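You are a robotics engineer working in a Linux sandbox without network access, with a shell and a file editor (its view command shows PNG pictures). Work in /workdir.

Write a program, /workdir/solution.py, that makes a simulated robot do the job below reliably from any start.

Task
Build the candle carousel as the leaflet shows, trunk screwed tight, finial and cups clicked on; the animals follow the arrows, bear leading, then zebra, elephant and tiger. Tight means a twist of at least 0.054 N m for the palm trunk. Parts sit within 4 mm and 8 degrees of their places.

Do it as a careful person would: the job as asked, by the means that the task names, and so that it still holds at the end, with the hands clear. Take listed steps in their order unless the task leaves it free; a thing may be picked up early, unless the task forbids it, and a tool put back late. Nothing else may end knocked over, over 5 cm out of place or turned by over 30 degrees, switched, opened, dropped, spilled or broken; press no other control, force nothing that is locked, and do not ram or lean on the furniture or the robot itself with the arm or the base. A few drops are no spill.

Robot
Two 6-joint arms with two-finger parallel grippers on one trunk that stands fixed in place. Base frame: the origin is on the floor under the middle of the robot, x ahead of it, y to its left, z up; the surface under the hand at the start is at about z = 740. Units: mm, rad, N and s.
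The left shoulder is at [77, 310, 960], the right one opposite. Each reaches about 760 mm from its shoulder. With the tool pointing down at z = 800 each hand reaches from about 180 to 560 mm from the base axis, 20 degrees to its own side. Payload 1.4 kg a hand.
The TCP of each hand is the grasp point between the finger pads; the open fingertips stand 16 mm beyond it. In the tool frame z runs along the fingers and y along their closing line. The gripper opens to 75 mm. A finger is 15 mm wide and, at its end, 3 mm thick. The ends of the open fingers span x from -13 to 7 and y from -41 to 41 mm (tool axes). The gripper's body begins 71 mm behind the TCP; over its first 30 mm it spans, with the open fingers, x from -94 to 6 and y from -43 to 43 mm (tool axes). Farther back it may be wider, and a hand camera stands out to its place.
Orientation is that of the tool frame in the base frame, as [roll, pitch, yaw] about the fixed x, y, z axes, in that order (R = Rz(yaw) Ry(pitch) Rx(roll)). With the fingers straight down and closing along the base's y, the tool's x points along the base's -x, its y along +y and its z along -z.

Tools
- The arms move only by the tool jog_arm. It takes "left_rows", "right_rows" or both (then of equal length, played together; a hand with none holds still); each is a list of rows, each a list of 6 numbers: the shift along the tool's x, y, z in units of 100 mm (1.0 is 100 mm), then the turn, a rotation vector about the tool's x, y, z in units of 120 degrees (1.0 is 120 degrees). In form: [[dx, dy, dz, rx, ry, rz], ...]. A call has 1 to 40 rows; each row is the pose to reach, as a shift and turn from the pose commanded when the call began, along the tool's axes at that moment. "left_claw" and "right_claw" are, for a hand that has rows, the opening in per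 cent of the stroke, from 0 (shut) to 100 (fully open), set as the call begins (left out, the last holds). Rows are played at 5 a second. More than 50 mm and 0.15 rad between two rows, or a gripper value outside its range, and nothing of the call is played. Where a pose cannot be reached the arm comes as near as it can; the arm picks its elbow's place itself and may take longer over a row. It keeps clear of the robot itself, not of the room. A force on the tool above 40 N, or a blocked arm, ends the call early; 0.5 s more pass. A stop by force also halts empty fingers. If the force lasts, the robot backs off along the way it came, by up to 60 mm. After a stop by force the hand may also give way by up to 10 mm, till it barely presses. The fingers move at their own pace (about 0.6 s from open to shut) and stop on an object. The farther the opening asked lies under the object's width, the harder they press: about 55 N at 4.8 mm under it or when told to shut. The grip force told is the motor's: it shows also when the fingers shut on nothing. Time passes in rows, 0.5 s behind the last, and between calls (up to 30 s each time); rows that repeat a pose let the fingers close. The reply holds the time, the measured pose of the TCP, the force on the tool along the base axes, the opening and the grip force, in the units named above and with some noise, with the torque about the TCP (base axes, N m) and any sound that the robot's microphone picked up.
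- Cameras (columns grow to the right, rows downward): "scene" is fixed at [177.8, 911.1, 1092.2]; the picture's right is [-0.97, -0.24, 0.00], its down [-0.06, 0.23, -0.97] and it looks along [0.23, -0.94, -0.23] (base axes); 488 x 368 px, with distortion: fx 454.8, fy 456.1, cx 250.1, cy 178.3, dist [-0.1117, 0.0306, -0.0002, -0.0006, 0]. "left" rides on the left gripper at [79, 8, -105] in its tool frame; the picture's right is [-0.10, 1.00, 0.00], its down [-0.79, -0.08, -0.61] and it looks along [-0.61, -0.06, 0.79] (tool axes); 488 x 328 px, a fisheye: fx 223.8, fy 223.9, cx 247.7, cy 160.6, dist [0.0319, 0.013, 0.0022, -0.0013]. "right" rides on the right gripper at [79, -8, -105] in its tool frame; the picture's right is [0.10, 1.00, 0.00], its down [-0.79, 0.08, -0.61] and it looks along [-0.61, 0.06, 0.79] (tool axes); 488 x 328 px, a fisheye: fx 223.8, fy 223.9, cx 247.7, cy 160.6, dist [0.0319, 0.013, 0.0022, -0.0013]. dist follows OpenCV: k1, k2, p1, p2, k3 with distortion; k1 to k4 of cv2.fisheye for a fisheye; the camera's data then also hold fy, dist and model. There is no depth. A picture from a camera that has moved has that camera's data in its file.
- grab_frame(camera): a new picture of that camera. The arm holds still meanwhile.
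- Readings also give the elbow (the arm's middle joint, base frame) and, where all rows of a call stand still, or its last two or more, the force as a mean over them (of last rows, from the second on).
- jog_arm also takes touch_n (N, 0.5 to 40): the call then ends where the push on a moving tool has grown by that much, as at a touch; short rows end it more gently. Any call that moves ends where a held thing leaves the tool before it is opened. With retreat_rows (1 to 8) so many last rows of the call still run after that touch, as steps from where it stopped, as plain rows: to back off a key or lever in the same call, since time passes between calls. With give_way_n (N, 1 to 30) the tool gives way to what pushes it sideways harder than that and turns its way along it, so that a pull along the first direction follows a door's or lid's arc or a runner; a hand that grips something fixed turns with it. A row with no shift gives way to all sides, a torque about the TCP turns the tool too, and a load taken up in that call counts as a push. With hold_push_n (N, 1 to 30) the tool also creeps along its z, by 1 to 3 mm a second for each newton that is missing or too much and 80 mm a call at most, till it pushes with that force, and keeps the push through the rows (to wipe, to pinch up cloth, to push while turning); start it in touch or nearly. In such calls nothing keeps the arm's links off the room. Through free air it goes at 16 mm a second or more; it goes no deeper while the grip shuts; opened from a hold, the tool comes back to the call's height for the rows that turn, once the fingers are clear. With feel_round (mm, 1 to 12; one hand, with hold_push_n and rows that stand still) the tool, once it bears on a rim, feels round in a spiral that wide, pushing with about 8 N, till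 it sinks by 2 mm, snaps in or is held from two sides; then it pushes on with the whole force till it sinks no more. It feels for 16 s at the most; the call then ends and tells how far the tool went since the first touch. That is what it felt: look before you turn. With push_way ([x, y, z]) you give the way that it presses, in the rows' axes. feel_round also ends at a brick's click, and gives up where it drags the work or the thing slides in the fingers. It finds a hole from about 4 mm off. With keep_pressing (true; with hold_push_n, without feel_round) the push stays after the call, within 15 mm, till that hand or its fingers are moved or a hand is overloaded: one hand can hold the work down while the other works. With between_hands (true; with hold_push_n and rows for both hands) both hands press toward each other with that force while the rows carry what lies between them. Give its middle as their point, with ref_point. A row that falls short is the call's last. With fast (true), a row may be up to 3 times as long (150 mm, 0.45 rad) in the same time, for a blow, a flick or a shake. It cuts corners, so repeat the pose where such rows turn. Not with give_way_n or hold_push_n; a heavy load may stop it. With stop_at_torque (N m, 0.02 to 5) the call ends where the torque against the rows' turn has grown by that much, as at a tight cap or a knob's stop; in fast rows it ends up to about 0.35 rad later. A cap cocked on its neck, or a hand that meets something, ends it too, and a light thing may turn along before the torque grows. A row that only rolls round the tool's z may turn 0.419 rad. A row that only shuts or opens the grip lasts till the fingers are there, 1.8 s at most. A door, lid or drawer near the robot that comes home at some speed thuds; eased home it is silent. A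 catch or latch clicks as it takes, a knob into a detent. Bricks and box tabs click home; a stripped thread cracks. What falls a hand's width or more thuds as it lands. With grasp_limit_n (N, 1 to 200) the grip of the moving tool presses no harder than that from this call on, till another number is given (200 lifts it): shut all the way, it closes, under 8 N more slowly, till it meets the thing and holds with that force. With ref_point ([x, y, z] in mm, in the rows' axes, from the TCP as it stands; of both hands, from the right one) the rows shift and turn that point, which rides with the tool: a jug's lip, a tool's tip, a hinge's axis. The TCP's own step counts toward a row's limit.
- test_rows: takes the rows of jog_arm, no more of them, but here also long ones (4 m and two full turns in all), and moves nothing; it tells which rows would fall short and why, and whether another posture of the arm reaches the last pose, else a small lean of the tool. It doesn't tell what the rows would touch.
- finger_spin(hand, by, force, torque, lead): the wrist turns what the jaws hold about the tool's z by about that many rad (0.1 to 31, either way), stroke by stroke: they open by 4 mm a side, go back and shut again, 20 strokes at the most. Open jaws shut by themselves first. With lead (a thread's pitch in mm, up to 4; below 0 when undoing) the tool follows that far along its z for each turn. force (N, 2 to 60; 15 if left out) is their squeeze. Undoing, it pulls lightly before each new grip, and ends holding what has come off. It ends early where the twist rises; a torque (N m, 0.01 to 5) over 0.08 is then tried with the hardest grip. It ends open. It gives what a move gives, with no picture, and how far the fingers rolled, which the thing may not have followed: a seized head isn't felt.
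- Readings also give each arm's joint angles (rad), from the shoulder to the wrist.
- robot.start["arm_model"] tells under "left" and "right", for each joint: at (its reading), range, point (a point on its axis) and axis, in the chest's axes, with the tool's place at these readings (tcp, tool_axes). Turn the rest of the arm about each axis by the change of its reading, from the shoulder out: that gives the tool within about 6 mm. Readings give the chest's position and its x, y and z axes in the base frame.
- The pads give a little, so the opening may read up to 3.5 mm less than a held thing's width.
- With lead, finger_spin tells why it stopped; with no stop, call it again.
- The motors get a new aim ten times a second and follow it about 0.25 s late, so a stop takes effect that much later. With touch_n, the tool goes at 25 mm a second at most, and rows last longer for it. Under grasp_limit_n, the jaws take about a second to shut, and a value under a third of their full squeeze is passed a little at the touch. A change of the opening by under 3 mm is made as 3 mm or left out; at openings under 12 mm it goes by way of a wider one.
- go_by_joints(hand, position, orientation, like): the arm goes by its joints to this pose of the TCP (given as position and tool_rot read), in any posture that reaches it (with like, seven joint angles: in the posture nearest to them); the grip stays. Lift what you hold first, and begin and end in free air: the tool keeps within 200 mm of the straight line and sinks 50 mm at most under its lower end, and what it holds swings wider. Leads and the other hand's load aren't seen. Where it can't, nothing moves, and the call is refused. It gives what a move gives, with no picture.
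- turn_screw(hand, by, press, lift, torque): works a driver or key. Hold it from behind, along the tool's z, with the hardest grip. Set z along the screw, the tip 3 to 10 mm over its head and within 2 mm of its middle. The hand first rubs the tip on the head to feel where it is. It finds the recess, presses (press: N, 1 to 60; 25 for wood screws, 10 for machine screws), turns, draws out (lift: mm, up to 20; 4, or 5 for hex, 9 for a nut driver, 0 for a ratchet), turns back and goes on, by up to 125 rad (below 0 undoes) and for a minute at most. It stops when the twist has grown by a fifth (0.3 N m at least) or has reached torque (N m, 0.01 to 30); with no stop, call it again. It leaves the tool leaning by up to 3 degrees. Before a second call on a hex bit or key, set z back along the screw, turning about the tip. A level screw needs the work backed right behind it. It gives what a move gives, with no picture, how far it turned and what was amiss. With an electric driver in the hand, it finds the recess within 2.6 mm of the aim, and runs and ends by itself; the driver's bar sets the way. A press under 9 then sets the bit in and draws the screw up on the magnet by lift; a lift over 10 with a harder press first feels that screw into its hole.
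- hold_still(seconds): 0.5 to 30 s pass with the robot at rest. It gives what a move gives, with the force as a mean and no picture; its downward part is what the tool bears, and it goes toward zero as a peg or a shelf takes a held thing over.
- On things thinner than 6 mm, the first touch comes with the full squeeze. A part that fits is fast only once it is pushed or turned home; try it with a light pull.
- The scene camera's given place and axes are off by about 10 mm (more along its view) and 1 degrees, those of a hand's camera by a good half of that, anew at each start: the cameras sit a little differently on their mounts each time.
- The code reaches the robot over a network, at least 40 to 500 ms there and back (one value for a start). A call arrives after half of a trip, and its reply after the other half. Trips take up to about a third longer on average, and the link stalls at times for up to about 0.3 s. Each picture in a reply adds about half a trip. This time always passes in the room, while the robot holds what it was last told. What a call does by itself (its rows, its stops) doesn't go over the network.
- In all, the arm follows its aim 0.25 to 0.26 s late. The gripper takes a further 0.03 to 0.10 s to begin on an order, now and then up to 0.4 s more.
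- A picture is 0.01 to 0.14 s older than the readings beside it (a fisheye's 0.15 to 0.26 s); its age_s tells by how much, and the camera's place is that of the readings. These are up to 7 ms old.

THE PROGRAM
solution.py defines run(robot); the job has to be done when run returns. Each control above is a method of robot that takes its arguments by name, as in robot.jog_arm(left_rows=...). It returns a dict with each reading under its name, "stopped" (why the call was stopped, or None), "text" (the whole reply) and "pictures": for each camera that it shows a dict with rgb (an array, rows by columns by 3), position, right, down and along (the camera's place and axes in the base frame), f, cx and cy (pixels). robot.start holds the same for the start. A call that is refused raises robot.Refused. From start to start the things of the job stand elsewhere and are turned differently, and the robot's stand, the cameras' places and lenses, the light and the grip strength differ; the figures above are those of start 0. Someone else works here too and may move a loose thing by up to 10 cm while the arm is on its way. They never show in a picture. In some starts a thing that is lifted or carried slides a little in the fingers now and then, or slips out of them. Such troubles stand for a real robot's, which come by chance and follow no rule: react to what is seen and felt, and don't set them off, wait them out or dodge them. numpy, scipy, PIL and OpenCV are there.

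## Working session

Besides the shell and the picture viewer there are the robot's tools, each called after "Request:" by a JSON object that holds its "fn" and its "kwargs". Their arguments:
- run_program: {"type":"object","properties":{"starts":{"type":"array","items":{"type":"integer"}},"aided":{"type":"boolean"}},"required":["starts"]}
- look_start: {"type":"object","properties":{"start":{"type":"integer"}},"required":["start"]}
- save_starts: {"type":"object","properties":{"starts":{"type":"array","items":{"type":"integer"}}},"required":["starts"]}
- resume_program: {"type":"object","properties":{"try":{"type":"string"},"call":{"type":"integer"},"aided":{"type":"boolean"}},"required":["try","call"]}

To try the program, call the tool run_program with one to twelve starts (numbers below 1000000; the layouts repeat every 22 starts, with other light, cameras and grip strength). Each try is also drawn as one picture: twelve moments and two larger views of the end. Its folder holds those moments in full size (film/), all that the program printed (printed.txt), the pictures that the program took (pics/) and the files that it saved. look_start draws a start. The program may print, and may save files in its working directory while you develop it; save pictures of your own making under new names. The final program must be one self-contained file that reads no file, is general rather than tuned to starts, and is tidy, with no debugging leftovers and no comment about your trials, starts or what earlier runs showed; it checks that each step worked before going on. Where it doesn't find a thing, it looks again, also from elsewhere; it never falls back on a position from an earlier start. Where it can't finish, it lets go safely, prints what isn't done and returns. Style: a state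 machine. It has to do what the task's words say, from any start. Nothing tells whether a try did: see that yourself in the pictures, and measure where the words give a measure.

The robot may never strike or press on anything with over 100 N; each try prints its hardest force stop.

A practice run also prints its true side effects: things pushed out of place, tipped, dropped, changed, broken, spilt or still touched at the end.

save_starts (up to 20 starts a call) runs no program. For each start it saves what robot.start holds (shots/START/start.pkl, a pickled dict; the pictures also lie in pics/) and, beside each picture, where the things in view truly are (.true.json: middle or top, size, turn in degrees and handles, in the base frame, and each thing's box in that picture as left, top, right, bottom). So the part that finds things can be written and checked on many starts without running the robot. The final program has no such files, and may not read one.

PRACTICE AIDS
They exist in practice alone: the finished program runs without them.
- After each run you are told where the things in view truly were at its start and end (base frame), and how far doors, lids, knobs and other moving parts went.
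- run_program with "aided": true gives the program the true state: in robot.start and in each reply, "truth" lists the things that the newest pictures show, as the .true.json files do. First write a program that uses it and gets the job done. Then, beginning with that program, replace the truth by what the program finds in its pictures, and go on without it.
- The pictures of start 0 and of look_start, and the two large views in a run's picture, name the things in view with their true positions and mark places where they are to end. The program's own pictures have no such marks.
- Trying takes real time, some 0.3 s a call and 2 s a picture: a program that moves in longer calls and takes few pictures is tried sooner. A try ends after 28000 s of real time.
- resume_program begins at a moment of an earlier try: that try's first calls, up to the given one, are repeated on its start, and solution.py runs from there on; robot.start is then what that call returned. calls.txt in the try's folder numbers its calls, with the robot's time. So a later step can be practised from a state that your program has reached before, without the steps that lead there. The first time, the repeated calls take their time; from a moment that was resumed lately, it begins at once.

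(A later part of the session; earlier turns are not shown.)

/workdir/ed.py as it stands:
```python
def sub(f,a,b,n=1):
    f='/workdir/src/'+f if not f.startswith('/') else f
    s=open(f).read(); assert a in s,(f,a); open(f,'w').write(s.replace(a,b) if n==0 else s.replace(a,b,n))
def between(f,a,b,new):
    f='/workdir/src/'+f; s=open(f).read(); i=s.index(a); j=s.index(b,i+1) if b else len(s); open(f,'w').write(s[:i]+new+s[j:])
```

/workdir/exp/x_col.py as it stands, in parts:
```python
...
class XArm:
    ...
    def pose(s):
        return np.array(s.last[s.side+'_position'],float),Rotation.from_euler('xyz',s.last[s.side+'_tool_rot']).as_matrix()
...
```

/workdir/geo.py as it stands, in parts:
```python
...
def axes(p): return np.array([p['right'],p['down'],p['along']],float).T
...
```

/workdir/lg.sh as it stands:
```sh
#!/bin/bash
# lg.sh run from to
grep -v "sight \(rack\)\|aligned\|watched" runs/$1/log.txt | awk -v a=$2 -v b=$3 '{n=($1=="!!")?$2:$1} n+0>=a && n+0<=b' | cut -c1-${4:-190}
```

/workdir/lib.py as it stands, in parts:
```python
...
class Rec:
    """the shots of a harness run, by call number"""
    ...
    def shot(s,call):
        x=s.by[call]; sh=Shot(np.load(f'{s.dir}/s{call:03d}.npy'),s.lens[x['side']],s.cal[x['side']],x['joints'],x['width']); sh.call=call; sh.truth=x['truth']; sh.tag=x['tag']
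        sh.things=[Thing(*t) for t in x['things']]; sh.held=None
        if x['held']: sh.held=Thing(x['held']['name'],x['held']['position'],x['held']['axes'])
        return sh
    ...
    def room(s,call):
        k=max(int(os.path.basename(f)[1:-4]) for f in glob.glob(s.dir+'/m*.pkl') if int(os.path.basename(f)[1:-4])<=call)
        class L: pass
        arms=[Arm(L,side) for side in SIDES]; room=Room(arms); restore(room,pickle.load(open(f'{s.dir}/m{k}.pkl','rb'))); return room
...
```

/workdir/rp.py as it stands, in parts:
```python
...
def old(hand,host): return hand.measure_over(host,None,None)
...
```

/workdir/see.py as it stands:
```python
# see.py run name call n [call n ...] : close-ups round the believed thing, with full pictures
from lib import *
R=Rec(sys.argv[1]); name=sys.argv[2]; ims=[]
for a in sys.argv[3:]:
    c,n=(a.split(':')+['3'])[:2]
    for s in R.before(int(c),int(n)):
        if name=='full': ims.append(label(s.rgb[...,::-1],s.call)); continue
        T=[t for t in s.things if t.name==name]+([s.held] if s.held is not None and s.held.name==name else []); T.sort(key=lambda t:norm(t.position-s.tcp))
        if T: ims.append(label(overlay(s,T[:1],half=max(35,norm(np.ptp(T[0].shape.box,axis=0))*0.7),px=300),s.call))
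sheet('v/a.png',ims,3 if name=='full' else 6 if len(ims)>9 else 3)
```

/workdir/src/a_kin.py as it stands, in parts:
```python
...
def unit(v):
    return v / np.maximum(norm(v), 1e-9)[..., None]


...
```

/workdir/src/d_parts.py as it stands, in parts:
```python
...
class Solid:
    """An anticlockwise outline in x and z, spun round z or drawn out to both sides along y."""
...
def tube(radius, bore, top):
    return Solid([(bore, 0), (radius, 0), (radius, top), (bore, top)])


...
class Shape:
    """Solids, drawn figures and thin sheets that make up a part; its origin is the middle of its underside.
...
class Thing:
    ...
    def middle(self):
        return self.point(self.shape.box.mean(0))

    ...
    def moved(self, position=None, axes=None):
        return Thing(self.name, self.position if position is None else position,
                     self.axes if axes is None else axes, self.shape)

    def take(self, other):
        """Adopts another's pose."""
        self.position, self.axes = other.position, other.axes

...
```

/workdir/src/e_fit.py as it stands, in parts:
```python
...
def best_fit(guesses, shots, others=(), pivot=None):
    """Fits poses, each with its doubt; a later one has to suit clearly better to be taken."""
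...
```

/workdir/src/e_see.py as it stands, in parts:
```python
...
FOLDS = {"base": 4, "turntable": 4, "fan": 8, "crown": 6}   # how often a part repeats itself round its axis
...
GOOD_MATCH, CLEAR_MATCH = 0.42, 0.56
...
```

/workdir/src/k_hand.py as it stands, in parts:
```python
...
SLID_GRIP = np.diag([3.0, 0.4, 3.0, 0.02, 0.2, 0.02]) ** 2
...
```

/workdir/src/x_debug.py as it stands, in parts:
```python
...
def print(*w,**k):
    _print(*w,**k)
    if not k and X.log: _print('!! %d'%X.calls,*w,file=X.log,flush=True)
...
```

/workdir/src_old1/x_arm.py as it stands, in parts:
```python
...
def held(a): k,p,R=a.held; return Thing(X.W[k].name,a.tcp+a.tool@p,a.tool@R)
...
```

```bash
cd /workdir; for r in 103 107 111 110; do V=1 python3 rp.py 055_start$r collar old 2>&1 | head -6 | cut -c1-200; ./lg.sh 055_start$r 66 112 200 | grep "sight collar\|gripped\|in hand\|peck\|press\|lowered"; done; python3 see.py 055_start103 collar 69:2 77:1 89:5; cp v/a.png v/b.png;  python3 see.py 055_start111 collar 70:3 78:1 90:5
```

```text
    sight base [ 430.48 -113.56  740.12] moved [0.35 0.86 0.09] [ 0. -0.  0.] 0.71 799.75
    aligned left base [0.23 1.2  0.57] 0.59 146.55
    aligned left base [0.92 1.96 1.39] 0.70 165.10
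    in hand 17.40 [-0.06  0.6   0.85] [-0.8   1.17  0.18] 0.81 views 2 total [-3.54  0.72  2.3 ] 6.27
055_start103 collar 89 [-4.96 -1.6 ] ['IN'] m0.71 tilt 3
    sight base [ 430.42 -113.51  740.33] moved [1.17 1.4  0.3 ] [0.   0.   0.02] 0.72 743.42
  69 sight collar [228.2 -38.2 737.7] moved [ 0.4  2.6 -2.3] [3.9 1.  0. ] 0.79 99.23
  75 gripped collar [-0.2  0.2 -0.7] 17.60 [0.  0.7 0. ] |T [231.0, -41.0, 748.0] 2 [228.3 -38.7 745.7] 70/8
  77 in hand 17.40 [-2.9  0.3  2. ] [ 1.3  5.1 -0. ] 0.86 views 0 total [-2.9  0.3  2. ] 5.10
  89 in hand 17.40 [-0.6  0.5  0.8] [-0.8  1.   0.2] 0.80 views 2 total [-3.6  0.8  2.8] 6.08
  93 peck collar 20/10 [ 0.2  0.1 -0. ] [-0.2 -0.1  2.9] to [-1.  -0.5 -4.9] [ 0.1 -0.4  2.8] |T [426.0, -117.0, 808.0] 4 [ 429.3 -114.2  803.2] IN
  94 lowered to 35.08 |T [427.0, -117.0, 807.0] 4 [ 429.6 -114.1  801.2] [-1.  -1.9 18.2]
    sight base [ 550.9  -116.07  740.12] moved [-0.98  0.08  0.1 ] [-0.    0.   -0.19] 0.73 716.11
    aligned left base [-1.48  1.4   0.61] 0.68 144.57
    aligned left base [-0.51  1.1   0.36] 0.73 128.94
    in hand 18.60 [-0.13  0.7   0.36] [-0.56  1.36  0.17] 0.84 views 2 total [-0.3   1.09  0.61] 2.72
055_start107 collar 90 [-4.41  0.77] ['IN'] m0.73 tilt 1
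old 1 median 4.47 mean 4.47 >2: 1 >3: 1
  71 sight collar [355.9 -58.1 739.4] moved [ 0.7  0.2 -0.6] [ 0. -0. -0.] 0.84 162.23
  76 gripped collar [ 0.5 -0.2  0.2] 18.60 [-0.  -0.  -0.5] |T [359.0, -59.0, 748.0] 0 [355.9 -58.1 747.4] 40/25
  78 in hand 18.60 [-0.8  0.5 -0.1] [-0.2  1.3  0.1] 0.86 views 0 total [-0.8  0.5 -0.1] 1.28
  90 in hand 18.60 [-0.5  0.4  0.4] [-0.5  1.4  0.2] 0.84 views 2 total [-1.4  0.9  0.3] 2.68
  96 peck collar 16/27 [ 0.5  0.1 -0. ] [ 0.2 -0.1  3.6] to [ 3.3 -0.1 -7.3] [-0.6  0.3  0.9] |T [554.0, -116.0, 802.0] 3 [ 553.9 -116.3  800.9] IN
  97 lowered to 0.39 |T [555.0, -116.0, 768.0] 3 [ 554.3 -116.4  766.5] [-0.6  0.5 -0.5]
    sight base [ 529.88 -114.01  739.77] moved [-0.16  0.25 -0.19] [ 0.    0.   -0.08] 0.73 767.28
    aligned left base [-0.9   1.35  0.02] 0.76 160.73
    aligned left base [-1.03  1.23  0.27] 0.68 166.81
    in hand 17.60 [-0.94  0.7   2.14] [ 0.14  0.73 -0.16] 0.82 views 2 total [-1.49  0.26  2.53] 1.78
    sight base [ 530.   -113.8   739.88] moved [ 0.12  0.2  -0.09] [0.   0.   0.01] 0.75 752.13
    aligned left base [-0.35  0.47  0.29] 0.72 138.79
  71 sight collar [384.1 -67.3 739.2] moved [ 0.9  1.3 -0.9] [ 0. -0.  0.] 0.85 160.91
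  76 gripped collar [-0.2 -0.1  0.1] 17.60 [0.4 0.  0.2] |T [386.0, -68.0, 748.0] 0 [384.1 -67.3 747.2] 30/25
  78 in hand 17.60 [-0.5  0.3  0.4] [ 0.2  1.1 -0.1] 0.85 views 0 total [-0.5  0.3  0.4] 1.12
  90 in hand 17.60 [-2.8  0.2  3.6] [0.1 0.6 0. ] 0.84 views 2 total [-3.3  0.6  4. ] 1.76
  94 peck collar 19/26 [ 0.4  0.2 -0. ] [-0.2 -0.5  3.3] to [ 1.8  1.3 -3.3] [ 0.6 -0.1  2.4] |T [529.0, -116.0, 808.0] 2 [ 531.4 -112.8  804.6] MISS
  96 press collar to [ 2.   0.7 -2.9] [-0.8  0.1  1.5] MISS2
  109 in hand 17.60 [ 2.7  0.1 -3.9] [-0.  0.  0.] 0.83 views 2 total [-0.6  0.7  0.1] 1.80
    sight base [ 481.31 -129.85  740.11] moved [0.62 0.51 0.06] [ 0.   -0.   -0.12] 0.80 782.91
    aligned left base [-0.53 -0.01  0.75] 0.80 139.59
    aligned left base [-0.75  1.05  0.48] 0.83 164.70
    in hand 18.60 [-0.51  0.32  1.53] [ 0.22 -0.5  -0.18] 0.77 views 2 total [-2.97  1.26  1.68] -3.63
    sight base [ 481.48 -130.06  740.21] moved [ 0.18 -0.21  0.16] [-0.   -0.   -0.06] 0.78 790.36
    aligned left base [0.39 0.81 0.26] 0.78 137.68
  71 sight collar [384.9  13.7 739.4] moved [ 1.   0.5 -0.6] [ 0. -0.  0.] 0.79 176.69
  76 gripped collar [0.7 0.2 0.3] 18.60 [-0.3  0.3 -0. ] |T [388.0, 13.0, 748.0] 0 [384.9  13.7 747.4] 40/15
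  78 in hand 18.60 [-1.9  0.7  0.7] [-0.4 -2.9  0.1] 0.80 views 0 total [-1.9  0.7  0.7] -2.94
  90 in hand 18.60 [-1.1  0.3  0.9] [ 0.3 -0.8 -0.2] 0.78 views 2 total [-3.   1.   1.6] -3.75
  93 peck collar 18/11 [ 0.2  0.1 -0. ] [ 0.  -0.1  3.7] to [-0.7 -0.  -1.6] [-0.4  0.8  2.9] |T [482.0, -132.0, 808.0] 4 [ 480.5 -129.9  806.5] MISS
  95 press collar to [-0.9 -0.5 -1.9] [-0.2 -1.1  1.9] MISS2
  108 in hand 18.60 [ 0.2  0.2 -0.1] [ 0.3  0.8 -0.1] 0.79 views 2 total [-2.8  1.2  1.5] -2.99
  112 peck collar 18/12 [ 0.3  0.1 -0. ] [0.1 0.1 3.9] to [-0.3 -0.1 -2.8] [-0.8  0.8  6.1] |T [483.0, -132.0, 808.0] 3 [ 480.9 -130.3  805.4] MISS
```

View /workdir/v/b.png

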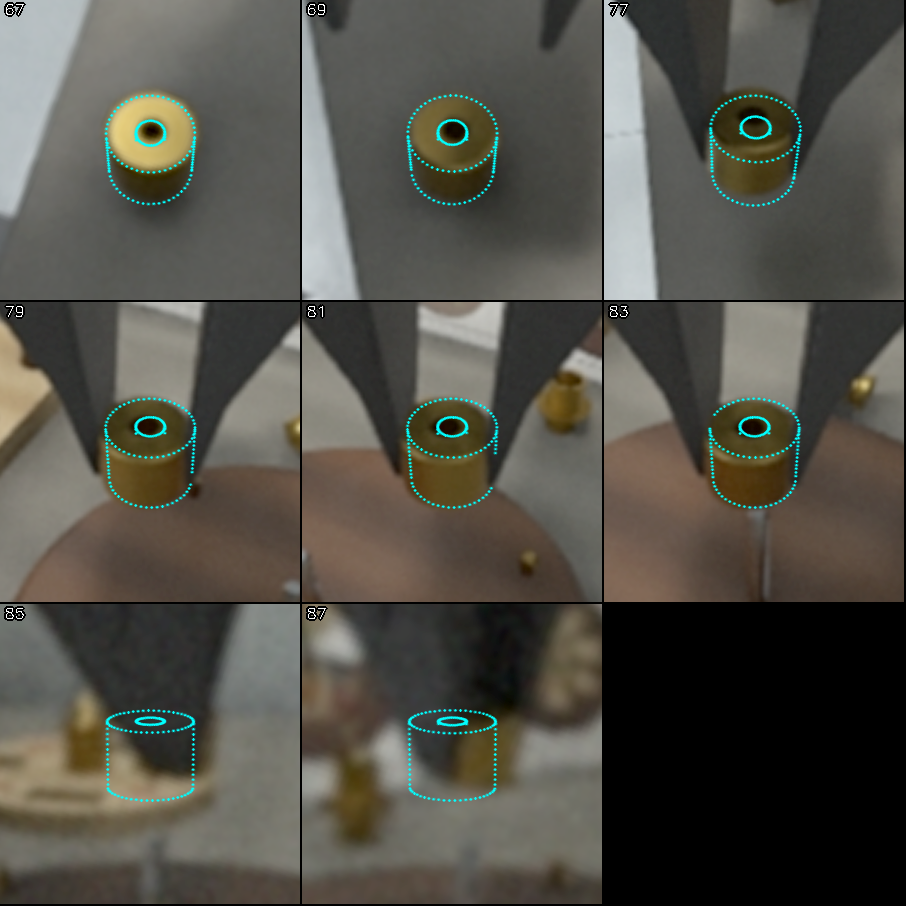

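View /workdir/v/a.png

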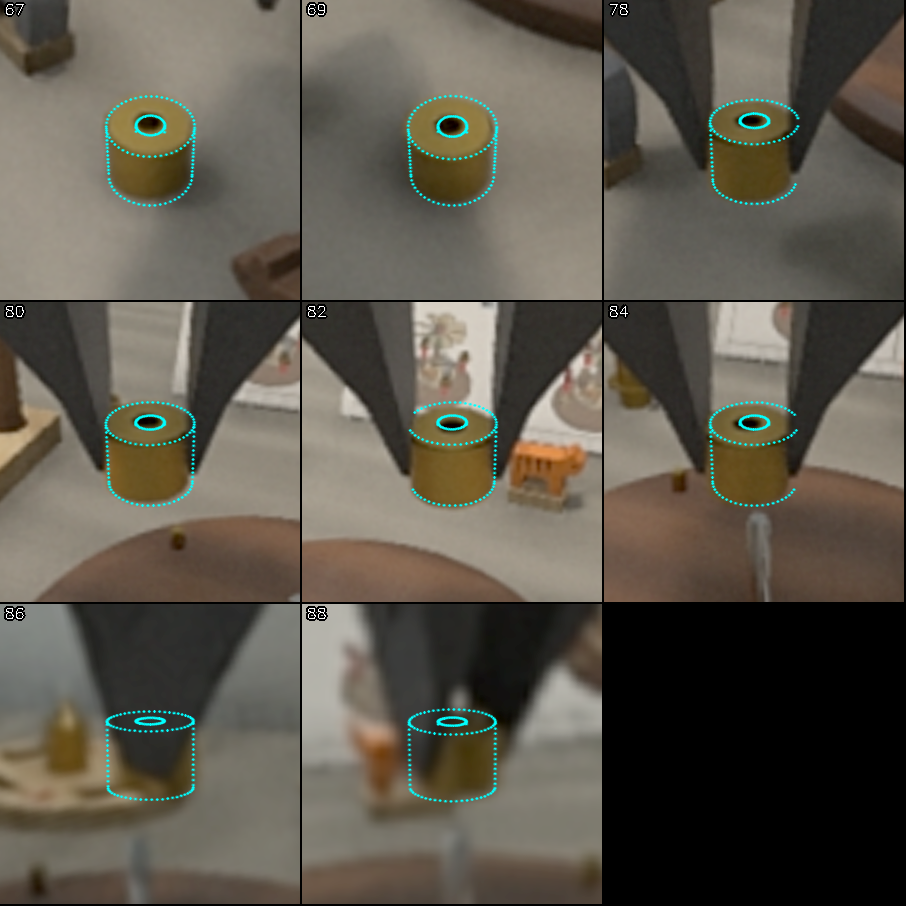

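```bash
cd /workdir; grep -n '"collar"\|"finial"\|"candle"\|"trunk"' src/d_parts.py; python3 - <<'EOF'
from lib import *
R=Rec('055_start111'); 
for t in R.shot(69).truth: print(t['name'],t.get('size'),t.get('foot_top_z'))
EOF
cat >> rpv.py <<'EOF'
def collar(r,b):
    sh=Shape(Solid([(3.2,0),(r-b,0),(r,b),(r,16-b),(r-b,16),(3.2,16)])) if b else Shape(tube(r,3.2,16))
    def f(hand,host):
        hand.arm.held.shape=sh; hand.arm.held.gripped.shape=sh
        return old(hand,host)
    return f
c0=collar(10,0); c1=collar(10,0.8); c2=collar(10,1.2); c3=collar(9.7,0.8)
EOF
python3 rp.py 055 collar c0 c1 c2 c3
```

```text
174:    "collar": Shape(tube(10, 3.25, 16)),
189:    "trunk": Shape(rod(8.5, WOOD_TOP), pin(3, 130, WOOD_TOP, 1)),
192:    "finial": Shape(Solid([(3.2, 0), (9, 0), (9, 3), (6, 4.5), (6, 7), (8, 10), (9.7, 12.7), (10.2, 15.5), (9.7, 18.3),
196:    "candle": Shape(Solid([(0, 0), (5.3, 0), (6.3, 1.5), (6.3, 54), (1.8, 62), (0, 62)])),
carousel base [196.0, 196.0, 60.0] [740.0, 800.0]
brass collar [20.0, 20.0, 16.0] [740.0, 756.0]
carousel turntable [108.0, 108.0, 43.0] [740.0, 783.0]
wooden tiger [43.0, 16.0, 36.0] [740.0, 776.0]
wooden elephant [40.0, 16.0, 41.0] [740.0, 781.0]
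wooden zebra [40.0, 16.0, 46.0] [740.0, 786.0]
wooden bear [39.0, 16.0, 36.0] [740.0, 776.0]
palm crown [72.0, 62.0, 22.0] [740.0, 762.0]
carousel fan [132.0, 132.0, 28.0] [740.0, 768.0]
thin red candle [13.0, 13.0, 62.0] [748.0, 810.0]
thin red candle [13.0, 13.0, 62.0] [748.0, 810.0]
thin red candle [13.0, 13.0, 62.0] [748.0, 810.0]
thin red candle [13.0, 13.0, 62.0] [748.0, 810.0]
palm trunk [18.0, 18.0, 130.0] [748.0, 878.0]
brass finial [21.0, 21.0, 26.0] [736.0, 764.0]
candle cup [28.0, 28.0, 30.0] [740.0, 770.0]
055_start102 collar 89 [-2.25  0.22] ['IN'] m0.76 tilt 3 | [-1.38  0.35]  m0.76 tilt 3 | [-0.97  0.37]  m0.76 tilt 3 | [-0.73  0.43]  m0.76 tilt 3
055_start103 collar 89 [-4.93 -1.59] ['IN'] m0.71 tilt 3 | [-3.62 -1.  ]  m0.69 tilt 3 | [-3.05 -0.67]  m0.69 tilt 3 | [-3.46 -0.96]  m0.69 tilt 3
055_start103 collar 362 [-0.3   2.37] ['MISS', 'MISS2'] m0.64 tilt 1 | [-0.11  2.54]  m0.64 tilt 1 | [-0.01  2.77]  m0.64 tilt 1 | [-0.25  2.41]  m0.64 tilt 1
055_start104 collar 88 [-2.09 -0.49] ['IN'] m0.75 tilt 2 | [-1.35 -0.27]  m0.75 tilt 2 | [-0.79 -0.02]  m0.76 tilt 2 | [-1.03 -0.1 ]  m0.76 tilt 2
055_start107 collar 90 [-4.39  0.78] ['IN'] m0.73 tilt 1 | [-3.37  1.  ]  m0.73 tilt 1 | [-4.58  0.77]  m0.73 tilt 1 | [-3.2   1.05]  m0.73 tilt 1
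055_start109 collar 90 [-2.2   1.09] ['MISS', 'MISS2'] m0.76 tilt 3 | [-2.    1.04]  m0.76 tilt 3 | [-1.88  1.12]  m0.76 tilt 3 | [-1.57  1.19]  m0.76 tilt 3
055_start110 collar 90 [-2.38 -0.92] ['MISS', 'MISS2'] m0.80 tilt 3 | [-2.1  -0.81]  m0.80 tilt 3 | [-2.04 -0.74]  m0.80 tilt 3 | [-1.51 -0.62]  m0.80 tilt 3
055_start111 collar 90 [-4.03  0.13] ['MISS', 'MISS2'] m0.73 tilt 1 | [-2.66  0.61]  m0.73 tilt 1 | [-2.52  0.73]  m0.73 tilt 1 | [-2.45  0.67]  m0.73 tilt 1
c0 27 median 1.37 mean 1.75 >2: 8 >3: 3
c0 14 median 2.21 mean 2.43 >2: 8 >3: 3
c1 27 median 0.94 mean 1.33 >2: 6 >3: 2
c1 14 median 1.40 mean 1.84 >2: 6 >3: 2
c2 27 median 0.89 mean 1.24 >2: 6 >3: 2
c2 14 median 1.15 mean 1.78 >2: 6 >3: 2
c3 27 median 0.94 mean 1.23 >2: 4 >3: 2
c3 14 median 1.04 mean 1.62 >2: 4 >3: 2
```

```bash
cd /workdir; python3 - <<'EOF'
from ed import *
sub('d_parts.py','"collar": Shape(tube(10, 3.25, 16)),','"collar": Shape(Solid([(3.25, 0), (8.7, 0), (9.7, 1), (9.7, 15), (8.7, 16), (3.25, 16)])),')
EOF
grep -n "tube(" src/*.py
cat >> rpv.py <<'EOF'
def lih(first):
    def look_in_hand(self, shot, prior, watched=()):
        held, to_room = self.arm.held, np.kron(np.eye(2), shot.tool)
        due, gripped = (pose.moved(shot.tcp + shot.tool @ pose.position, shot.tool @ pose.axes) for pose in (held, held.gripped))
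        loose = linalg.block_diag(shot.doubt, 0.03 ** 2 * np.outer(due.axes[:, 2], due.axes[:, 2]) * (held.name in FOLDS))
        sight = np.r_[unit(due.middle() - shot.place) @ shot.tool, 0, 0, 0]
        guesses = first(due,gripped,prior)+[(due, SLID_GRIP), (gripped, SLID_GRIP), (due, 3 * SLID_GRIP), (due, SLID_GRIP + 9 ** 2 * np.outer(sight, sight))]
        seen = best_fit([(pose, to_room @ spread @ to_room.T + loose) for pose, spread in guesses], [shot, *watched], self.room.things, shot.tcp + 6 * shot.tool[:, 2])
        if seen.match > GOOD_MATCH: held.take(seen.moved((seen.position - shot.tcp) @ shot.tool, shot.tool.T @ seen.axes))
    def f(hand,host):
        hand.look_in_hand=types.MethodType(look_in_hand,hand); return old(hand,host)
    return f
t1=lih(lambda d,g,p:[(d,p)]); t2=lih(lambda d,g,p:[(d,np.diag([1.3,.4,1.3,.02,.07,.02])**2)])
EOF
(python3 rp.py 055 candle,collar,finial,trunk old t1 t2 > a1.txt &  python3 rp.py 055 bear,zebra,elephant,tiger,cup old t1 t2 > a2.txt; wait); cat a1.txt a2.txt | grep -v "no truth"
```

```text
src/d_parts.py:96:def tube(radius, bore, top):
src/d_parts.py:190:    "crown": Shape(tube(8, 3.3, 22), sheets=vanes(6, LEAF, 0.0), bulk=(rod(36, 9, plain=True),)),
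src/d_parts.py:191:    "fan": Shape(tube(11, 3.3, 28), sheets=vanes(8, BLADE, 0.36), bulk=(rod(66, 13, plain=True),)),
055_start100 candle 899 [-1.36  1.63] ['IN'] m0.73 tilt 1 | [-1.36  1.63]  m0.73 tilt 1 | [-1.36  1.63]  m0.73 tilt 1
055_start100 candle 938 [-1.42  1.64] ['IN'] m0.73 tilt 0 | [-1.44  2.06]  m0.73 tilt 0 | [-1.43  1.77]  m0.73 tilt 0
055_start101 trunk 364 [-1.45  0.43] ['IN'] m0.74 tilt 4 | [-2.13  0.42]  m0.74 tilt 4 | [-1.52  0.43]  m0.74 tilt 4
055_start101 candle 1079 [-2.46 -0.6 ] ['MISS', 'MISS2'] m0.73 tilt 1 | [-2.52 -0.82]  m0.73 tilt 1 | [-2.46 -0.62]  m0.73 tilt 1
055_start101 candle 1095 [-1.52 -0.75] ['MISS', 'MISS2'] m0.75 tilt 1 | [-1.7 -0.9]  m0.75 tilt 1 | [-1.53 -0.77]  m0.75 tilt 1
055_start101 candle 1265 [-1.52  1.29] ['MISS', 'MISS2'] m0.71 tilt 1 | [-1.6   1.19]  m0.71 tilt 1 | [-1.53  1.18]  m0.71 tilt 1
055_start101 candle 1350 [-1.65  0.95] ['MISS', 'MISS2'] m0.73 tilt 1 | [-1.67  0.91]  m0.74 tilt 1 | [-1.59  0.94]  m0.74 tilt 1
055_start102 trunk 356 [-0.85  0.72] ['IN'] m0.76 tilt 4 | [-1.95  0.62]  m0.76 tilt 4 | [-1.15  0.67]  m0.76 tilt 4
055_start103 collar 89 [-1.4  -0.16] ['IN'] m0.69 tilt 3 | [-0.23  0.6 ]  m0.69 tilt 3 | [-3.68 -1.02]  m0.69 tilt 3
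055_start103 collar 362 [-0.21  2.52] ['MISS', 'MISS2'] m0.64 tilt 1 | [-0.72  1.89]  m0.64 tilt 1 | [-0.36  2.24]  m0.64 tilt 1
055_start103 trunk 666 [-0.48  2.91] ['IN'] m0.66 tilt 4 | [-0.73  3.27]  m0.66 tilt 4 | [-0.49  2.93]  m0.66 tilt 4
055_start103 finial 914 [-0.62  2.62] ['MISS', 'MISS2'] m0.69 tilt 4 | [-1.24  2.41]  m0.69 tilt 4 | [-0.78  2.44]  m0.69 tilt 4
055_start104 collar 88 [-0.92 -0.06] ['IN'] m0.76 tilt 2 | [-1.9  -0.37]  m0.76 tilt 2 | [-1.35 -0.23]  m0.76 tilt 2
055_start104 trunk 587 [-0.17  1.92] ['IN'] m0.67 tilt 1 | [-1.09  3.12]  m0.67 tilt 1 | [-0.46  2.28]  m0.67 tilt 1
055_start105 trunk 354 [0.55 1.54] ['IN'] m0.59 tilt 1 | [0.56 1.75]  m0.59 tilt 1 | [0.67 1.57]  m0.59 tilt 1
055_start105 candle 1127 [-0.48 -1.73] ['IN'] m0.64 tilt 2 | [-0.44 -1.84]  m0.64 tilt 2 | [-0.48 -1.75]  m0.64 tilt 2
055_start106 collar 89 [-0.91  0.57] ['MISS', 'MISS2'] m0.78 tilt 2 | [-2.26  0.08]  m0.78 tilt 2 | [-1.45  0.31]  m0.78 tilt 2
055_start106 trunk 376 [-0.19  3.5 ] ['IN'] m0.71 tilt 5 | [0.18 3.08]  m0.71 tilt 5 | [0.09 2.95]  m0.71 tilt 5
055_start106 finial 635 [0.71 1.5 ] ['IN'] m0.74 tilt 7 | [0.51 1.24]  m0.74 tilt 7 | [0.33 2.35]  m0.74 tilt 7
055_start106 candle 953 [-0.74  1.65] ['MISS', 'IN2'] m0.70 tilt 1 | [-0.91  1.49]  m0.70 tilt 1 | [-0.82  1.56]  m0.70 tilt 1
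055_start106 candle 1059 [-1.71 -1.01] ['IN'] m0.69 tilt 0 | [-1.8  -0.85]  m0.69 tilt 0 | [-1.7  -0.94]  m0.69 tilt 0
055_start107 collar 90 [-2.74  1.2 ] ['IN'] m0.73 tilt 1 | [-3.76  1.07]  m0.73 tilt 1 | [-3.42  1.04]  m0.73 tilt 1
055_start107 finial 674 [-0.46 -2.04] ['IN'] m0.68 tilt 3 | [-0.69 -1.85]  m0.68 tilt 3 | [-0.55 -1.98]  m0.68 tilt 3
055_start107 candle 1155 [0.3  1.87] ['MISS', 'MISS2'] m0.64 tilt 1 | [0.51 3.07]  m0.64 tilt 1 | [0.31 1.97]  m0.64 tilt 1
055_start108 finial 895 [0.73 1.66] ['IN'] m0.68 tilt 3 | [0.89 1.8 ]  m0.68 tilt 3 | [0.78 1.68]  m0.68 tilt 3
055_start108 candle 1581 [-0.36  1.95] ['IN'] m0.65 tilt 1 | [-0.47  1.29]  m0.65 tilt 1 | [-0.39  1.6 ]  m0.65 tilt 1
055_start109 collar 90 [-1.62  1.18] ['MISS', 'MISS2'] m0.76 tilt 3 | [-2.4   1.04]  m0.76 tilt 3 | [-1.89  1.11]  m0.76 tilt 3
055_start109 trunk 403 [-1.75 -0.57] ['IN'] m0.69 tilt 1 | [-1.79 -0.52]  m0.69 tilt 1 | [-1.02 -0.42]  m0.69 tilt 1
055_start110 collar 90 [-1.84 -0.7 ] ['MISS', 'MISS2'] m0.80 tilt 3 | [-1.55 -0.59]  m0.80 tilt 3 | [-1.65 -0.65]  m0.80 tilt 3
055_start110 trunk 384 [-0.08  1.18] ['IN'] m0.72 tilt 4 | [-1.64  2.61]  m0.72 tilt 4 | [-0.41  1.47]  m0.72 tilt 4
055_start110 finial 648 [ 0.02 -1.86] ['IN'] m0.79 tilt 3 | [ 0.27 -2.18]  m0.79 tilt 3 | [ 0.03 -1.92]  m0.79 tilt 3
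055_start111 collar 90 [-2.21  0.8 ] ['MISS', 'MISS2'] m0.73 tilt 1 | [-2.39  0.85]  m0.73 tilt 1 | [-2.28  0.76]  m0.73 tilt 1
055_start111 candle 1179 [-0.8   1.47] ['IN'] m0.74 tilt 1 | [-0.76  1.89]  m0.74 tilt 1 | [-0.77  1.67]  m0.74 tilt 1
old 126 median 1.00 mean 1.12 >2: 11 >3: 1
old 83 median 1.18 mean 1.29 >2: 11 >3: 1
t1 126 median 1.15 mean 1.25 >2: 19 >3: 6
t1 83 median 1.27 mean 1.44 >2: 19 >3: 6
t2 126 median 1.02 mean 1.16 >2: 14 >3: 2
t2 83 median 1.27 mean 1.33 >2: 14 >3: 2
055_start104 zebra 409 [-1.36  1.64] ['IN'] m0.80 tilt 1 | [-1.65  1.91]  m0.80 tilt 1 | [-1.38  1.34]  m0.80 tilt 1
055_start107 bear 193 [-0.14  1.11] ['MISS', 'IN2'] m0.78 tilt 1 | [-1.    1.57]  m0.78 tilt 1 | [-0.51  1.29]  m0.78 tilt 1
055_start107 cup 868 [-1.09  0.55] ['MISS', 'MISS2'] m0.63 tilt 3 | [-1.28 -1.39]  m0.63 tilt 3 | [-1.28 -0.68]  m0.63 tilt 3
055_start108 zebra 376 [1.81 0.81] ['MISS', 'IN2'] m0.75 tilt 3 | [2.26 1.77]  m0.75 tilt 3 | [2.02 1.14]  m0.75 tilt 3
055_start108 elephant 420 [-0.57  1.17] ['MISS', 'MISS2'] m0.78 tilt 2 | [-1.48  1.87]  m0.78 tilt 2 | [-1.01  1.45]  m0.78 tilt 2
055_start108 tiger 587 [-0.39  1.03] ['IN'] m0.77 tilt 2 | [-0.3   1.82]  m0.77 tilt 2 | [-0.37  1.28]  m0.77 tilt 2
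055_start110 tiger 340 [-1.    1.52] ['IN'] m0.76 tilt 1 | [-1.06  1.56]  m0.76 tilt 1 | [-0.98  1.53]  m0.76 tilt 1
055_start110 cup 841 [0.5  2.07] ['IN'] m0.71 tilt 1 | [0.44 1.97]  m0.71 tilt 1 | [0.32 1.97]  m0.71 tilt 1
old 85 median 0.92 mean 0.93 >2: 2 >3: 0
old 60 median 0.93 mean 0.96 >2: 2 >3: 0
t1 85 median 0.98 mean 1.04 >2: 4 >3: 0
t1 60 median 1.02 mean 1.14 >2: 4 >3: 0
t2 85 median 0.91 mean 0.94 >2: 2 >3: 0
t2 60 median 1.01 mean 1.00 >2: 2 >3: 0
```

```bash
cd /workdir; sed -n 112,244p src/d_parts.py; grep -n "!!" runs/055_start111/log.txt runs/055_start110/log.txt | cut -c1-150
```

```text
    return rim @ rot_z(np.arange(count) * 2 * np.pi / count).mT


class Shape:
    """Solids, drawn figures and thin sheets that make up a part; its origin is the middle of its underside.

    Its bulk is room that it takes up without filling it.
    """

    def __init__(self, *solids, figures=(), sheets=np.zeros((0, 3, 3)), bulk=()):
        self.solids, self.opaque, self.sheets = solids + bulk, solids, sheets
        rims = [[[p, r, UP, -UP] for a, b in zip(rim, rim[1:]) for p, r in cut(a, b - a)] for rim in sheets]
        self.edges = np.vstack([s.edges for s in solids] + list(figures) + rims)
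        bend = (self.edges[:, 2] * self.edges[:, 3]).sum(1)
        self.sharp = (bend < 0.8) | (np.arange(len(bend)) >= sum(len(s.edges) for s in solids))
        self.box = np.array([np.min([s.box[0] for s in self.solids], 0), np.max([s.box[1] for s in self.solids], 0)])
        self.height = self.box[1, 2]
        self.skins = [s.skin(6 + norm(np.ptp(self.box, axis=0)) / 25) for s in self.solids]
        self.skin = np.vstack(self.skins)

    def distance(self, points):
        return np.min([s.distance(points) for s in self.solids], 0)

    def hides(self, points, ways):
        """Which points it hides from a camera that lies these ways from them."""
        sight = points[:, None] + ways[:, None] * SIGHT_STEPS[:, None]
        near = ((sight > self.box[0]) & (sight < self.box[1])).all(-1)
        near[near] = np.min([s.distance(sight[near]) for s in self.opaque], 0) < -0.2
        return near.any(1) | screened(self.sheets, points, ways)


def screened(sheets, points, ways):
    """Which of some rays meet a thin sheet."""
    middles = np.repeat(sheets.mean(1), sheets.shape[1], 0)
    a, b = (corners.reshape(-1, 3) - middles for corners in (sheets, np.roll(sheets, 1, 1)))
    to_plane = np.linalg.inv(np.stack([a, b, np.cross(a, b)], -1) + 1e-6 * np.eye(3))
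    starts, runs = (points - middles[:, None]) @ to_plane.mT, ways @ to_plane.mT
    lengths = -starts[..., 2] / (runs[..., 2] + 1e-12)
    u, v, _ = np.moveaxis(starts + lengths[..., None] * runs, -1, 0)
    return ((lengths > 2) & (u >= 0) & (v >= 0) & (u + v <= 1)).any(0)


def animal(outline):
    return Shape(block(30, 16, 8), Solid(outline, 6.0))


QUARTERS = np.arange(4) * np.pi / 2
BASE_TOP, STUD_RADIUS, STUD_TOP = 18.0, 78.0, 27.0
DISC_TOP, POCKET_FLOOR, POCKET_RADIUS, HUB_TOP = 11.0, 4.0, 36.0, 33.5
WOOD_TOP = 68.0
RACK_TOP, RACK_FLOOR = 18.0, 8.0
POCKET = np.array([[-8.3, -15.3], [8.3, -15.3], [8.3, 15.3], [-8.3, 15.3]]) + [POCKET_RADIUS, 0]

RACK_HOLES = np.array([[x, -25.0] for x in (-102.5, -52.5, -2.5, 47.5)])
CIRCLE = np.array([heading(a)[:2] for a in np.arange(20) * np.pi / 10])
LEAF = [(8.5, 2.9, 6.8), (13, 5.6, 9), (19, 6.8, 9.9), (27, 5.2, 8), (35.6, 0.3, 2.6)]
BLADE = [(11.5, 4.5, 9), (60.2, 14.7, 9), (64.3, 13.8, 9), (66, 11.2, 9)]

SHAPES = {
    "rack": Shape(block(249, 92, RACK_TOP), figures=[drawing(9.3 * CIRCLE + hole, RACK_TOP) for hole in RACK_HOLES]),
    "base": Shape(Solid([(0, 0), (98, 0), (98, 13), (93, BASE_TOP), (0, BASE_TOP)]), pin(3, 60, BASE_TOP, 1),
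                  *(pin(3, STUD_TOP, BASE_TOP, 0.8, at=STUD_RADIUS * heading(a + np.pi / 4)) for a in QUARTERS)),
    "collar": Shape(Solid([(3.25, 0), (8.7, 0), (9.7, 1), (9.7, 15), (8.7, 16), (3.25, 16)])),
    "turntable": Shape(rod(54, DISC_TOP), pin(10, HUB_TOP, DISC_TOP, 0.6), pin(3, 43, HUB_TOP, 0.8),
                       figures=[drawing(POCKET @ rot_z(a)[:2, :2].T, DISC_TOP) for a in QUARTERS]),
    "bear": animal([(-14.3, 8), (-5.5, 8), (-5, 15), (3, 15.5), (3.5, 8), (12, 8), (11.5, 20), (22, 23), (22.2, 25),
                    (20.5, 28.5), (16.5, 30), (15, 35), (12, 35.3), (10, 32.5), (4, 35.5), (-8, 34.8), (-15.3, 30.5),
                    (-16.5, 18.5)]),
    "zebra": animal([(-14, 8), (-8.8, 8), (-8, 21.2), (5.8, 21.2), (6.6, 8), (11.2, 8), (11.5, 24.2), (14.4, 34),
                     (19.6, 30.5), (22, 33.2), (12.2, 45.5), (4.7, 33), (-11, 33), (-13.8, 31), (-16.2, 26),
                     (-17.2, 19.3), (-14.3, 21.2)]),
    "elephant": animal([(-15, 8), (-7.2, 8), (-6.5, 17.3), (2.2, 17.2), (2.5, 8), (9.6, 8), (10, 23.2), (15.6, 24.2),
                        (17.4, 11.7), (21, 11.7), (22.2, 22.7), (20.5, 33.5), (15.2, 39.8), (8.4, 40.4), (3.5, 37.5),
                        (-8.2, 37.8), (-15, 33.5), (-17.4, 24.7)]),
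    "tiger": animal([(-13.5, 8), (-7.9, 8), (-6.9, 17.2), (6.7, 17.2), (7.7, 8), (13.3, 8), (13.4, 21.5), (19, 22.5),
                     (22, 25.5), (21.3, 29.5), (18, 32), (16.5, 34.5), (11, 29.5), (-12.5, 28.7), (-16, 27.8),
                     (-18.4, 35.6), (-20.7, 34.6), (-18.4, 25.3), (-14.5, 22.8)]),
    "trunk": Shape(rod(8.5, WOOD_TOP), pin(3, 130, WOOD_TOP, 1)),
    "crown": Shape(tube(8, 3.3, 22), sheets=vanes(6, LEAF, 0.0), bulk=(rod(36, 9, plain=True),)),
    "fan": Shape(tube(11, 3.3, 28), sheets=vanes(8, BLADE, 0.36), bulk=(rod(66, 13, plain=True),)),
    "finial": Shape(Solid([(3.2, 0), (9, 0), (9, 3), (6, 4.5), (6, 7), (8, 10), (9.7, 12.7), (10.2, 15.5), (9.7, 18.3),
                           (8, 21.2), (5.5, 23.4), (2.8, 25.2), (0, 27.5), (0, 10), (3.2, 10)])),
    "cup": Shape(Solid([(3.2, 0), (8.2, 0), (8.2, 11), (14, 12.5), (14, 13.7), (8.7, 12.8), (8.7, 30), (6.9, 30), (6.9, 14), (0, 14),
                        (0, 10), (3.2, 10)])),
    "candle": Shape(Solid([(0, 0), (5.3, 0), (6.3, 1.5), (6.3, 54), (1.8, 62), (0, 62)])),
}
MANNED_TURNTABLE = Shape(rod(54, DISC_TOP, plain=True), rod(46, 48, plain=True))
# On the trunk these two spin freely, so their vanes count as discs.
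SEATED_SHAPES = {"crown": Shape(*SHAPES["crown"].solids), "fan": Shape(*SHAPES["fan"].solids, pin(3, 38, 28, 1))}


class Thing:
    """A shape at a place."""

    def __init__(self, name, position, axes=np.eye(3), shape=None):
        self.name, self.position, self.axes = name, np.array(position, float), axes
        self.shape = shape or SHAPES[name]
        self.seat, self.fast, self.sought = None, False, False

    def point(self, local):
        return self.position + np.asarray(local, float) @ self.axes.T

    def middle(self):
        return self.point(self.shape.box.mean(0))

    def yaw(self):
        return bearing(self.axes[:, 0])

    def moved(self, position=None, axes=None):
        return Thing(self.name, self.position if position is None else position,
                     self.axes if axes is None else axes, self.shape)

    def take(self, other):
        """Adopts another's pose."""
        self.position, self.axes = other.position, other.axes

    def bounds(self):
        skin = self.axes @ self.shape.skin.T
        return self.position + skin.min(1) - 1, self.position + skin.max(1) + 1

    def hides(self, points, ways):
        return self.shape.hides((points - self.position) @ self.axes, ways @ self.axes)

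    def distance(self, points, limit):
        """How far each of some points lies outside it, up to the limit."""
        limit, near = np.broadcast_to(limit, len(points)), np.arange(len(points))
        low, high = self.bounds()
        for k in (2, 1, 0):
            near = near[np.abs(points[near, k] - (low[k] + high[k]) / 2) < (high[k] - low[k]) / 2 + limit[near]]
        distance = limit.astype(float)
        if len(near):
            distance[near] = np.minimum(self.shape.distance((points[near] - self.position) @ self.axes), limit[near])
        return distance
runs/055_start111/log.txt:334:!! 837 pick: the cup is not where it was
runs/055_start111/log.txt:345:!! 866 insert: no room for the right hand at the cup
runs/055_start111/log.txt:386:!! 962 insert: no room for the left hand at the cup
runs/055_start111/log.txt:506:!! 1205 the carousel is built
runs/055_start110/log.txt:299:!! 754 insert: stopped in row 6 (right hand): the held thing left the tool; the commanded pose is now the measured one
runs/055_start110/log.txt:301:!! 755 the cup has slipped out of the fingers
runs/055_start110/log.txt:445:!! 1099 pick: the candle is not where it was
runs/055_start110/log.txt:455:!! 1120 pick: the candle is not where it was
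runs/055_start110/log.txt:465:!! 1141 pick: the candle is not where it was
runs/055_start110/log.txt:475:!! 1162 pick: the candle is not where it was
runs/055_start110/log.txt:485:!! 1183 pick: the candle is not where it was
runs/055_start110/log.txt:495:!! 1204 pick: the candle is not where it was
runs/055_start110/log.txt:505:!! 1225 pick: the candle is not where it was
runs/055_start110/log.txt:515:!! 1246 pick: the candle is not where it was
runs/055_start110/log.txt:525:!! 1267 pick: the candle is not where it was
runs/055_start110/log.txt:535:!! 1288 pick: the candle is not where it was
runs/055_start110/log.txt:545:!! 1309 pick: the candle is not where it was
runs/055_start110/log.txt:555:!! 1330 pick: the candle is not where it was
runs/055_start110/log.txt:557:!! 1332 not done: candle, candle
```

```bash
cd /workdir; ./lg.sh 055_start111 805 985 190; python3 see.py 055_start111 cup 837:4; ./lg.sh 055_start110 1090 1122 190
```

```text
  806 sight cup [743.4  87.4 740.1] moved [ 1.2 -0.5  0.2] [0. 0. 0.] 0.69 280.43
  813 gripped cup [ 0.2 -0.9  1.9] 15.60 [ 2.7 -0.8  3.4] |T [745.0, 86.0, 757.0] 18 [743.4  87.4 755.1] -36/58
  815 in hand 15.60 [0.8 2.3 3. ] [-3.4  1.7  6.4] 0.51 views 0 total [0.8 2.3 3. ] 1.72
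815 t1328 cpu85 SET_DOWN cup
  823 in hand 15.60 [ 1.5  1.7 -0.5] [-1.3  4.3  4. ] 0.63 views 1 total [2.3 4.  2.5] 6.00
828 t1357 cpu87 PLAN cup
  828 plan cup [ 374.4 -286.7  740. ] 5.76 start 2.55 right 0/-40 [-16.7   0.   26.9] -> [ 549.7 -194.5  758. ]
830 t1366 cpu88 PICK cup
  837 sight cup [ 374.1 -285.4  740.1] moved [-0.3  1.3  0.1] [-0. -0.  0.] 0.29 251.37
!! 837 pick: the cup is not where it was
837 t1376 cpu89 RECOVER cup
838 t1377 cpu89 SEARCH 
  847 found cup [ 415.9 -368.9  739.7] [ 0. -0.  1.] 0.72 0.88
847 t1396 cpu90 PLAN cup
  847 plan cup [ 415.9 -368.9  739.7] 6.08 start 2.05 right 0/-25 [-9.5  0.  34.6] -> [ 549.7 -194.5  758. ]
847 t1396 cpu90 PICK cup
  858 sight cup [ 414.8 -368.9  739.6] moved [-1.1  0.  -0.1] [-0.  0.  0.] 0.71 435.81
  864 gripped cup [ 0.8 -0.1 -0.4] 16.10 [-0.2 -0.   0.1] |T [418.0, -370.0, 755.0] 1 [ 414.8 -368.9  754.6] 59/-24
  866 in hand 16.10 [ 1.4  0.2 -1.6] [-0.   0.3  0.1] 0.87 views 0 total [ 1.4  0.2 -1.6] 0.27
866 t1426 cpu91 INSERT cup
!! 866 insert: no room for the right hand at the cup
866 t1426 cpu91 RECOVER cup
  874 in hand 16.10 [ 0.8 -0.2 -1.9] [ 0.7 -0.9  0.5] 0.74 views 1 total [ 2.2 -0.  -3.5] -0.60
879 t1453 cpu92 PLAN cup
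  879 plan cup [ 376.9 -315.6  740. ] 6.07 start 2.85 right 0/-40 [-16.7   0.   26.9] -> [ 549.7 -194.5  758. ]
879 t1453 cpu92 PICK cup
  886 sight cup [ 376.7 -313.8  740.4] moved [-0.2  1.8  0.4] [-0.  0.  0.] 0.77 246.90
  892 gripped cup [-1.4 -0.7 -0.4] 16.10 [-0.7 -0.5 -0.5] |T [377.0, -316.0, 756.0] 0 [ 376.7 -313.8  755.4] 109/-40
  894 in hand 16.10 [-0.   0.2  2.1] [0.9 4.4 0.7] 0.80 views 0 total [-0.   0.2  2.1] 4.45
894 t1476 cpu93 INSERT cup
  906 sight base [ 495.2 -141.   738.8] moved [ 0.5 -2.  -1.2] [ 0.  0. -0.] 0.71 448.68
  906 in hand 15.80 [ 0.   0.6 -2.3] [-0.8 -4.5 -0.7] 0.75 views 2 total [-0.   0.8 -0.3] -0.10
  912 peck cup -90/-40 [ 0.4  0.4 -0. ] [ 1.  -0.1  3. ] to [ 0.2 -0.2 -7.1] [ 0.2 -0.1  0.3] |T [551.0, -196.0, 774.0] 1 [ 550.2 -197.   773.7] IN
914 t1517 cpu94 VERIFY cup
  920 sight base [ 495.  -141.5  739.8] moved [-0.2 -0.5 -0.1] [0.  0.  0.2] 0.77 365.69
  920 on seat cup [-0.1 -0.3  2.3] [-0.4 -0.5  0. ] 0.78 evidence 208.17
920 t1524 cpu95 CLICK cup
  920 grip plan cup 4.59 right 0/-45 [-18.4   0.   25.4]
  926 sight cup [ 550.4 -197.4  760. ] moved [ 0.3 -0.6  2. ] [ 0. -0. -0.] 0.76 200.47
  932 gripped cup [-0.5 -0.7 -1.8] 15.80 [ 0.1 -0.   1.2] |T [552.0, -196.0, 774.0] 1 [ 550.4 -197.4  773. ] -100/-44
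  933 CALL jog_arm None snap []
  933 pushed 27.00 [ 0.1 -2.5 -0.7] [-1.4  2.3 -0.2] 1
933 t1543 cpu95 VERIFY cup
936 t1548 cpu95 PLAN cup
  936 plan cup [523.3 199.1 739.8] 8.56 start 2.77 left 0/59 [24.  0. 24.] -> [550.6 -87.  758. ]
938 t1554 cpu96 PICK cup
  943 sight cup [524.1 199.4 739.8] moved [ 0.8  0.4 -0. ] [ 0.  0. -0.] 0.67 198.48
  947 gripped cup [ 0.  -0.4  1.2] 16.50 [-0.2  0.5 -0.6] |T [527.0, 199.0, 755.0] 0 [524.1 199.4 754.8] 0/60
  949 in hand 16.50 [-1.3  0.3  1.1] [-0.2 -2.   0.3] 0.77 views 0 total [-1.3  0.3  1.1] -2.01
949 t1568 cpu96 INSERT cup
  962 sight base [ 495.8 -142.1  739.5] moved [ 0.4  0.  -0.4] [ 0.  0. -0.] 0.60 458.06
  962 in hand 16.50 [-0.2  0.7 -0.3] [-0.6 -3.   0.7] 0.59 views 2 total [-1.5  1.1  0.8] -5.03
!! 962 insert: no room for the left hand at the cup
962 t1595 cpu98 RECOVER cup
  969 in hand 16.50 [ 2.1 -0.5 -2.5] [ 0.6  3.4 -1.2] 0.74 views 1 total [ 0.7  0.5 -1.7] -1.63
974 t1621 cpu99 PLAN cup
  974 plan cup [361.   -0.2 740. ] 6.10 start 2.34 right 0/-35 [-14.9   0.   28.3] -> [551. -87. 758.]
976 t1626 cpu99 PICK cup
  983 sight cup [358.9  -0.9 740.5] moved [-2.1 -0.7  0.5] [ 0. -0.  0.] 0.71 227.99
  1090 sight cup [ 423.4 -185.9  758.4] moved [-0.7 -0.1  0.3] [ 0. -0.  0.] 0.63 104.88
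  1090 on seat candle [-0.3  0.6 -0.7] [ 0.2  0.2 -0. ] 0.81 evidence 160.39
1090 t1949 cpu125 PLAN candle
  1090 plan candle [433.7 122.6 748. ] 3.21 start 1.32 left 0/65 [39.   0.  25.2] -> [534.9 -76.7 772.1]
1092 t1956 cpu126 PICK candle
  1099 sight candle [433.1 121.5 747.9] moved [-0.6 -1.1 -0.1] [ 0. -0. -0.] 0.98 104.22
!! 1099 pick: the candle is not where it was
1099 t1965 cpu126 RECOVER candle
1100 t1967 cpu126 SEARCH 
  1109 sight candle [383.9 123.2 748.4] moved [-0.1 -0.9  0.4] [-0. -0.  0.] 0.90 143.55
  1109 found candle [433.8 121.3 748.4] [0. 0. 1.] 0.89 0.83
1109 t1983 cpu127 PLAN candle
  1109 plan candle [433.8 121.3 748.4] 3.28 start 1.39 left 0/65 [39.   0.  25.2] -> [534.9 -76.7 772.1]
1109 t1983 cpu129 PICK candle
  1120 sight candle [433.8 121.7 748. ] moved [-0.   0.4 -0.5] [ 0. -0. -0.] 0.93 158.31
!! 1120 pick: the candle is not where it was
1120 t2001 cpu129 RECOVER candle
1121 t2003 cpu129 SEARCH 
```

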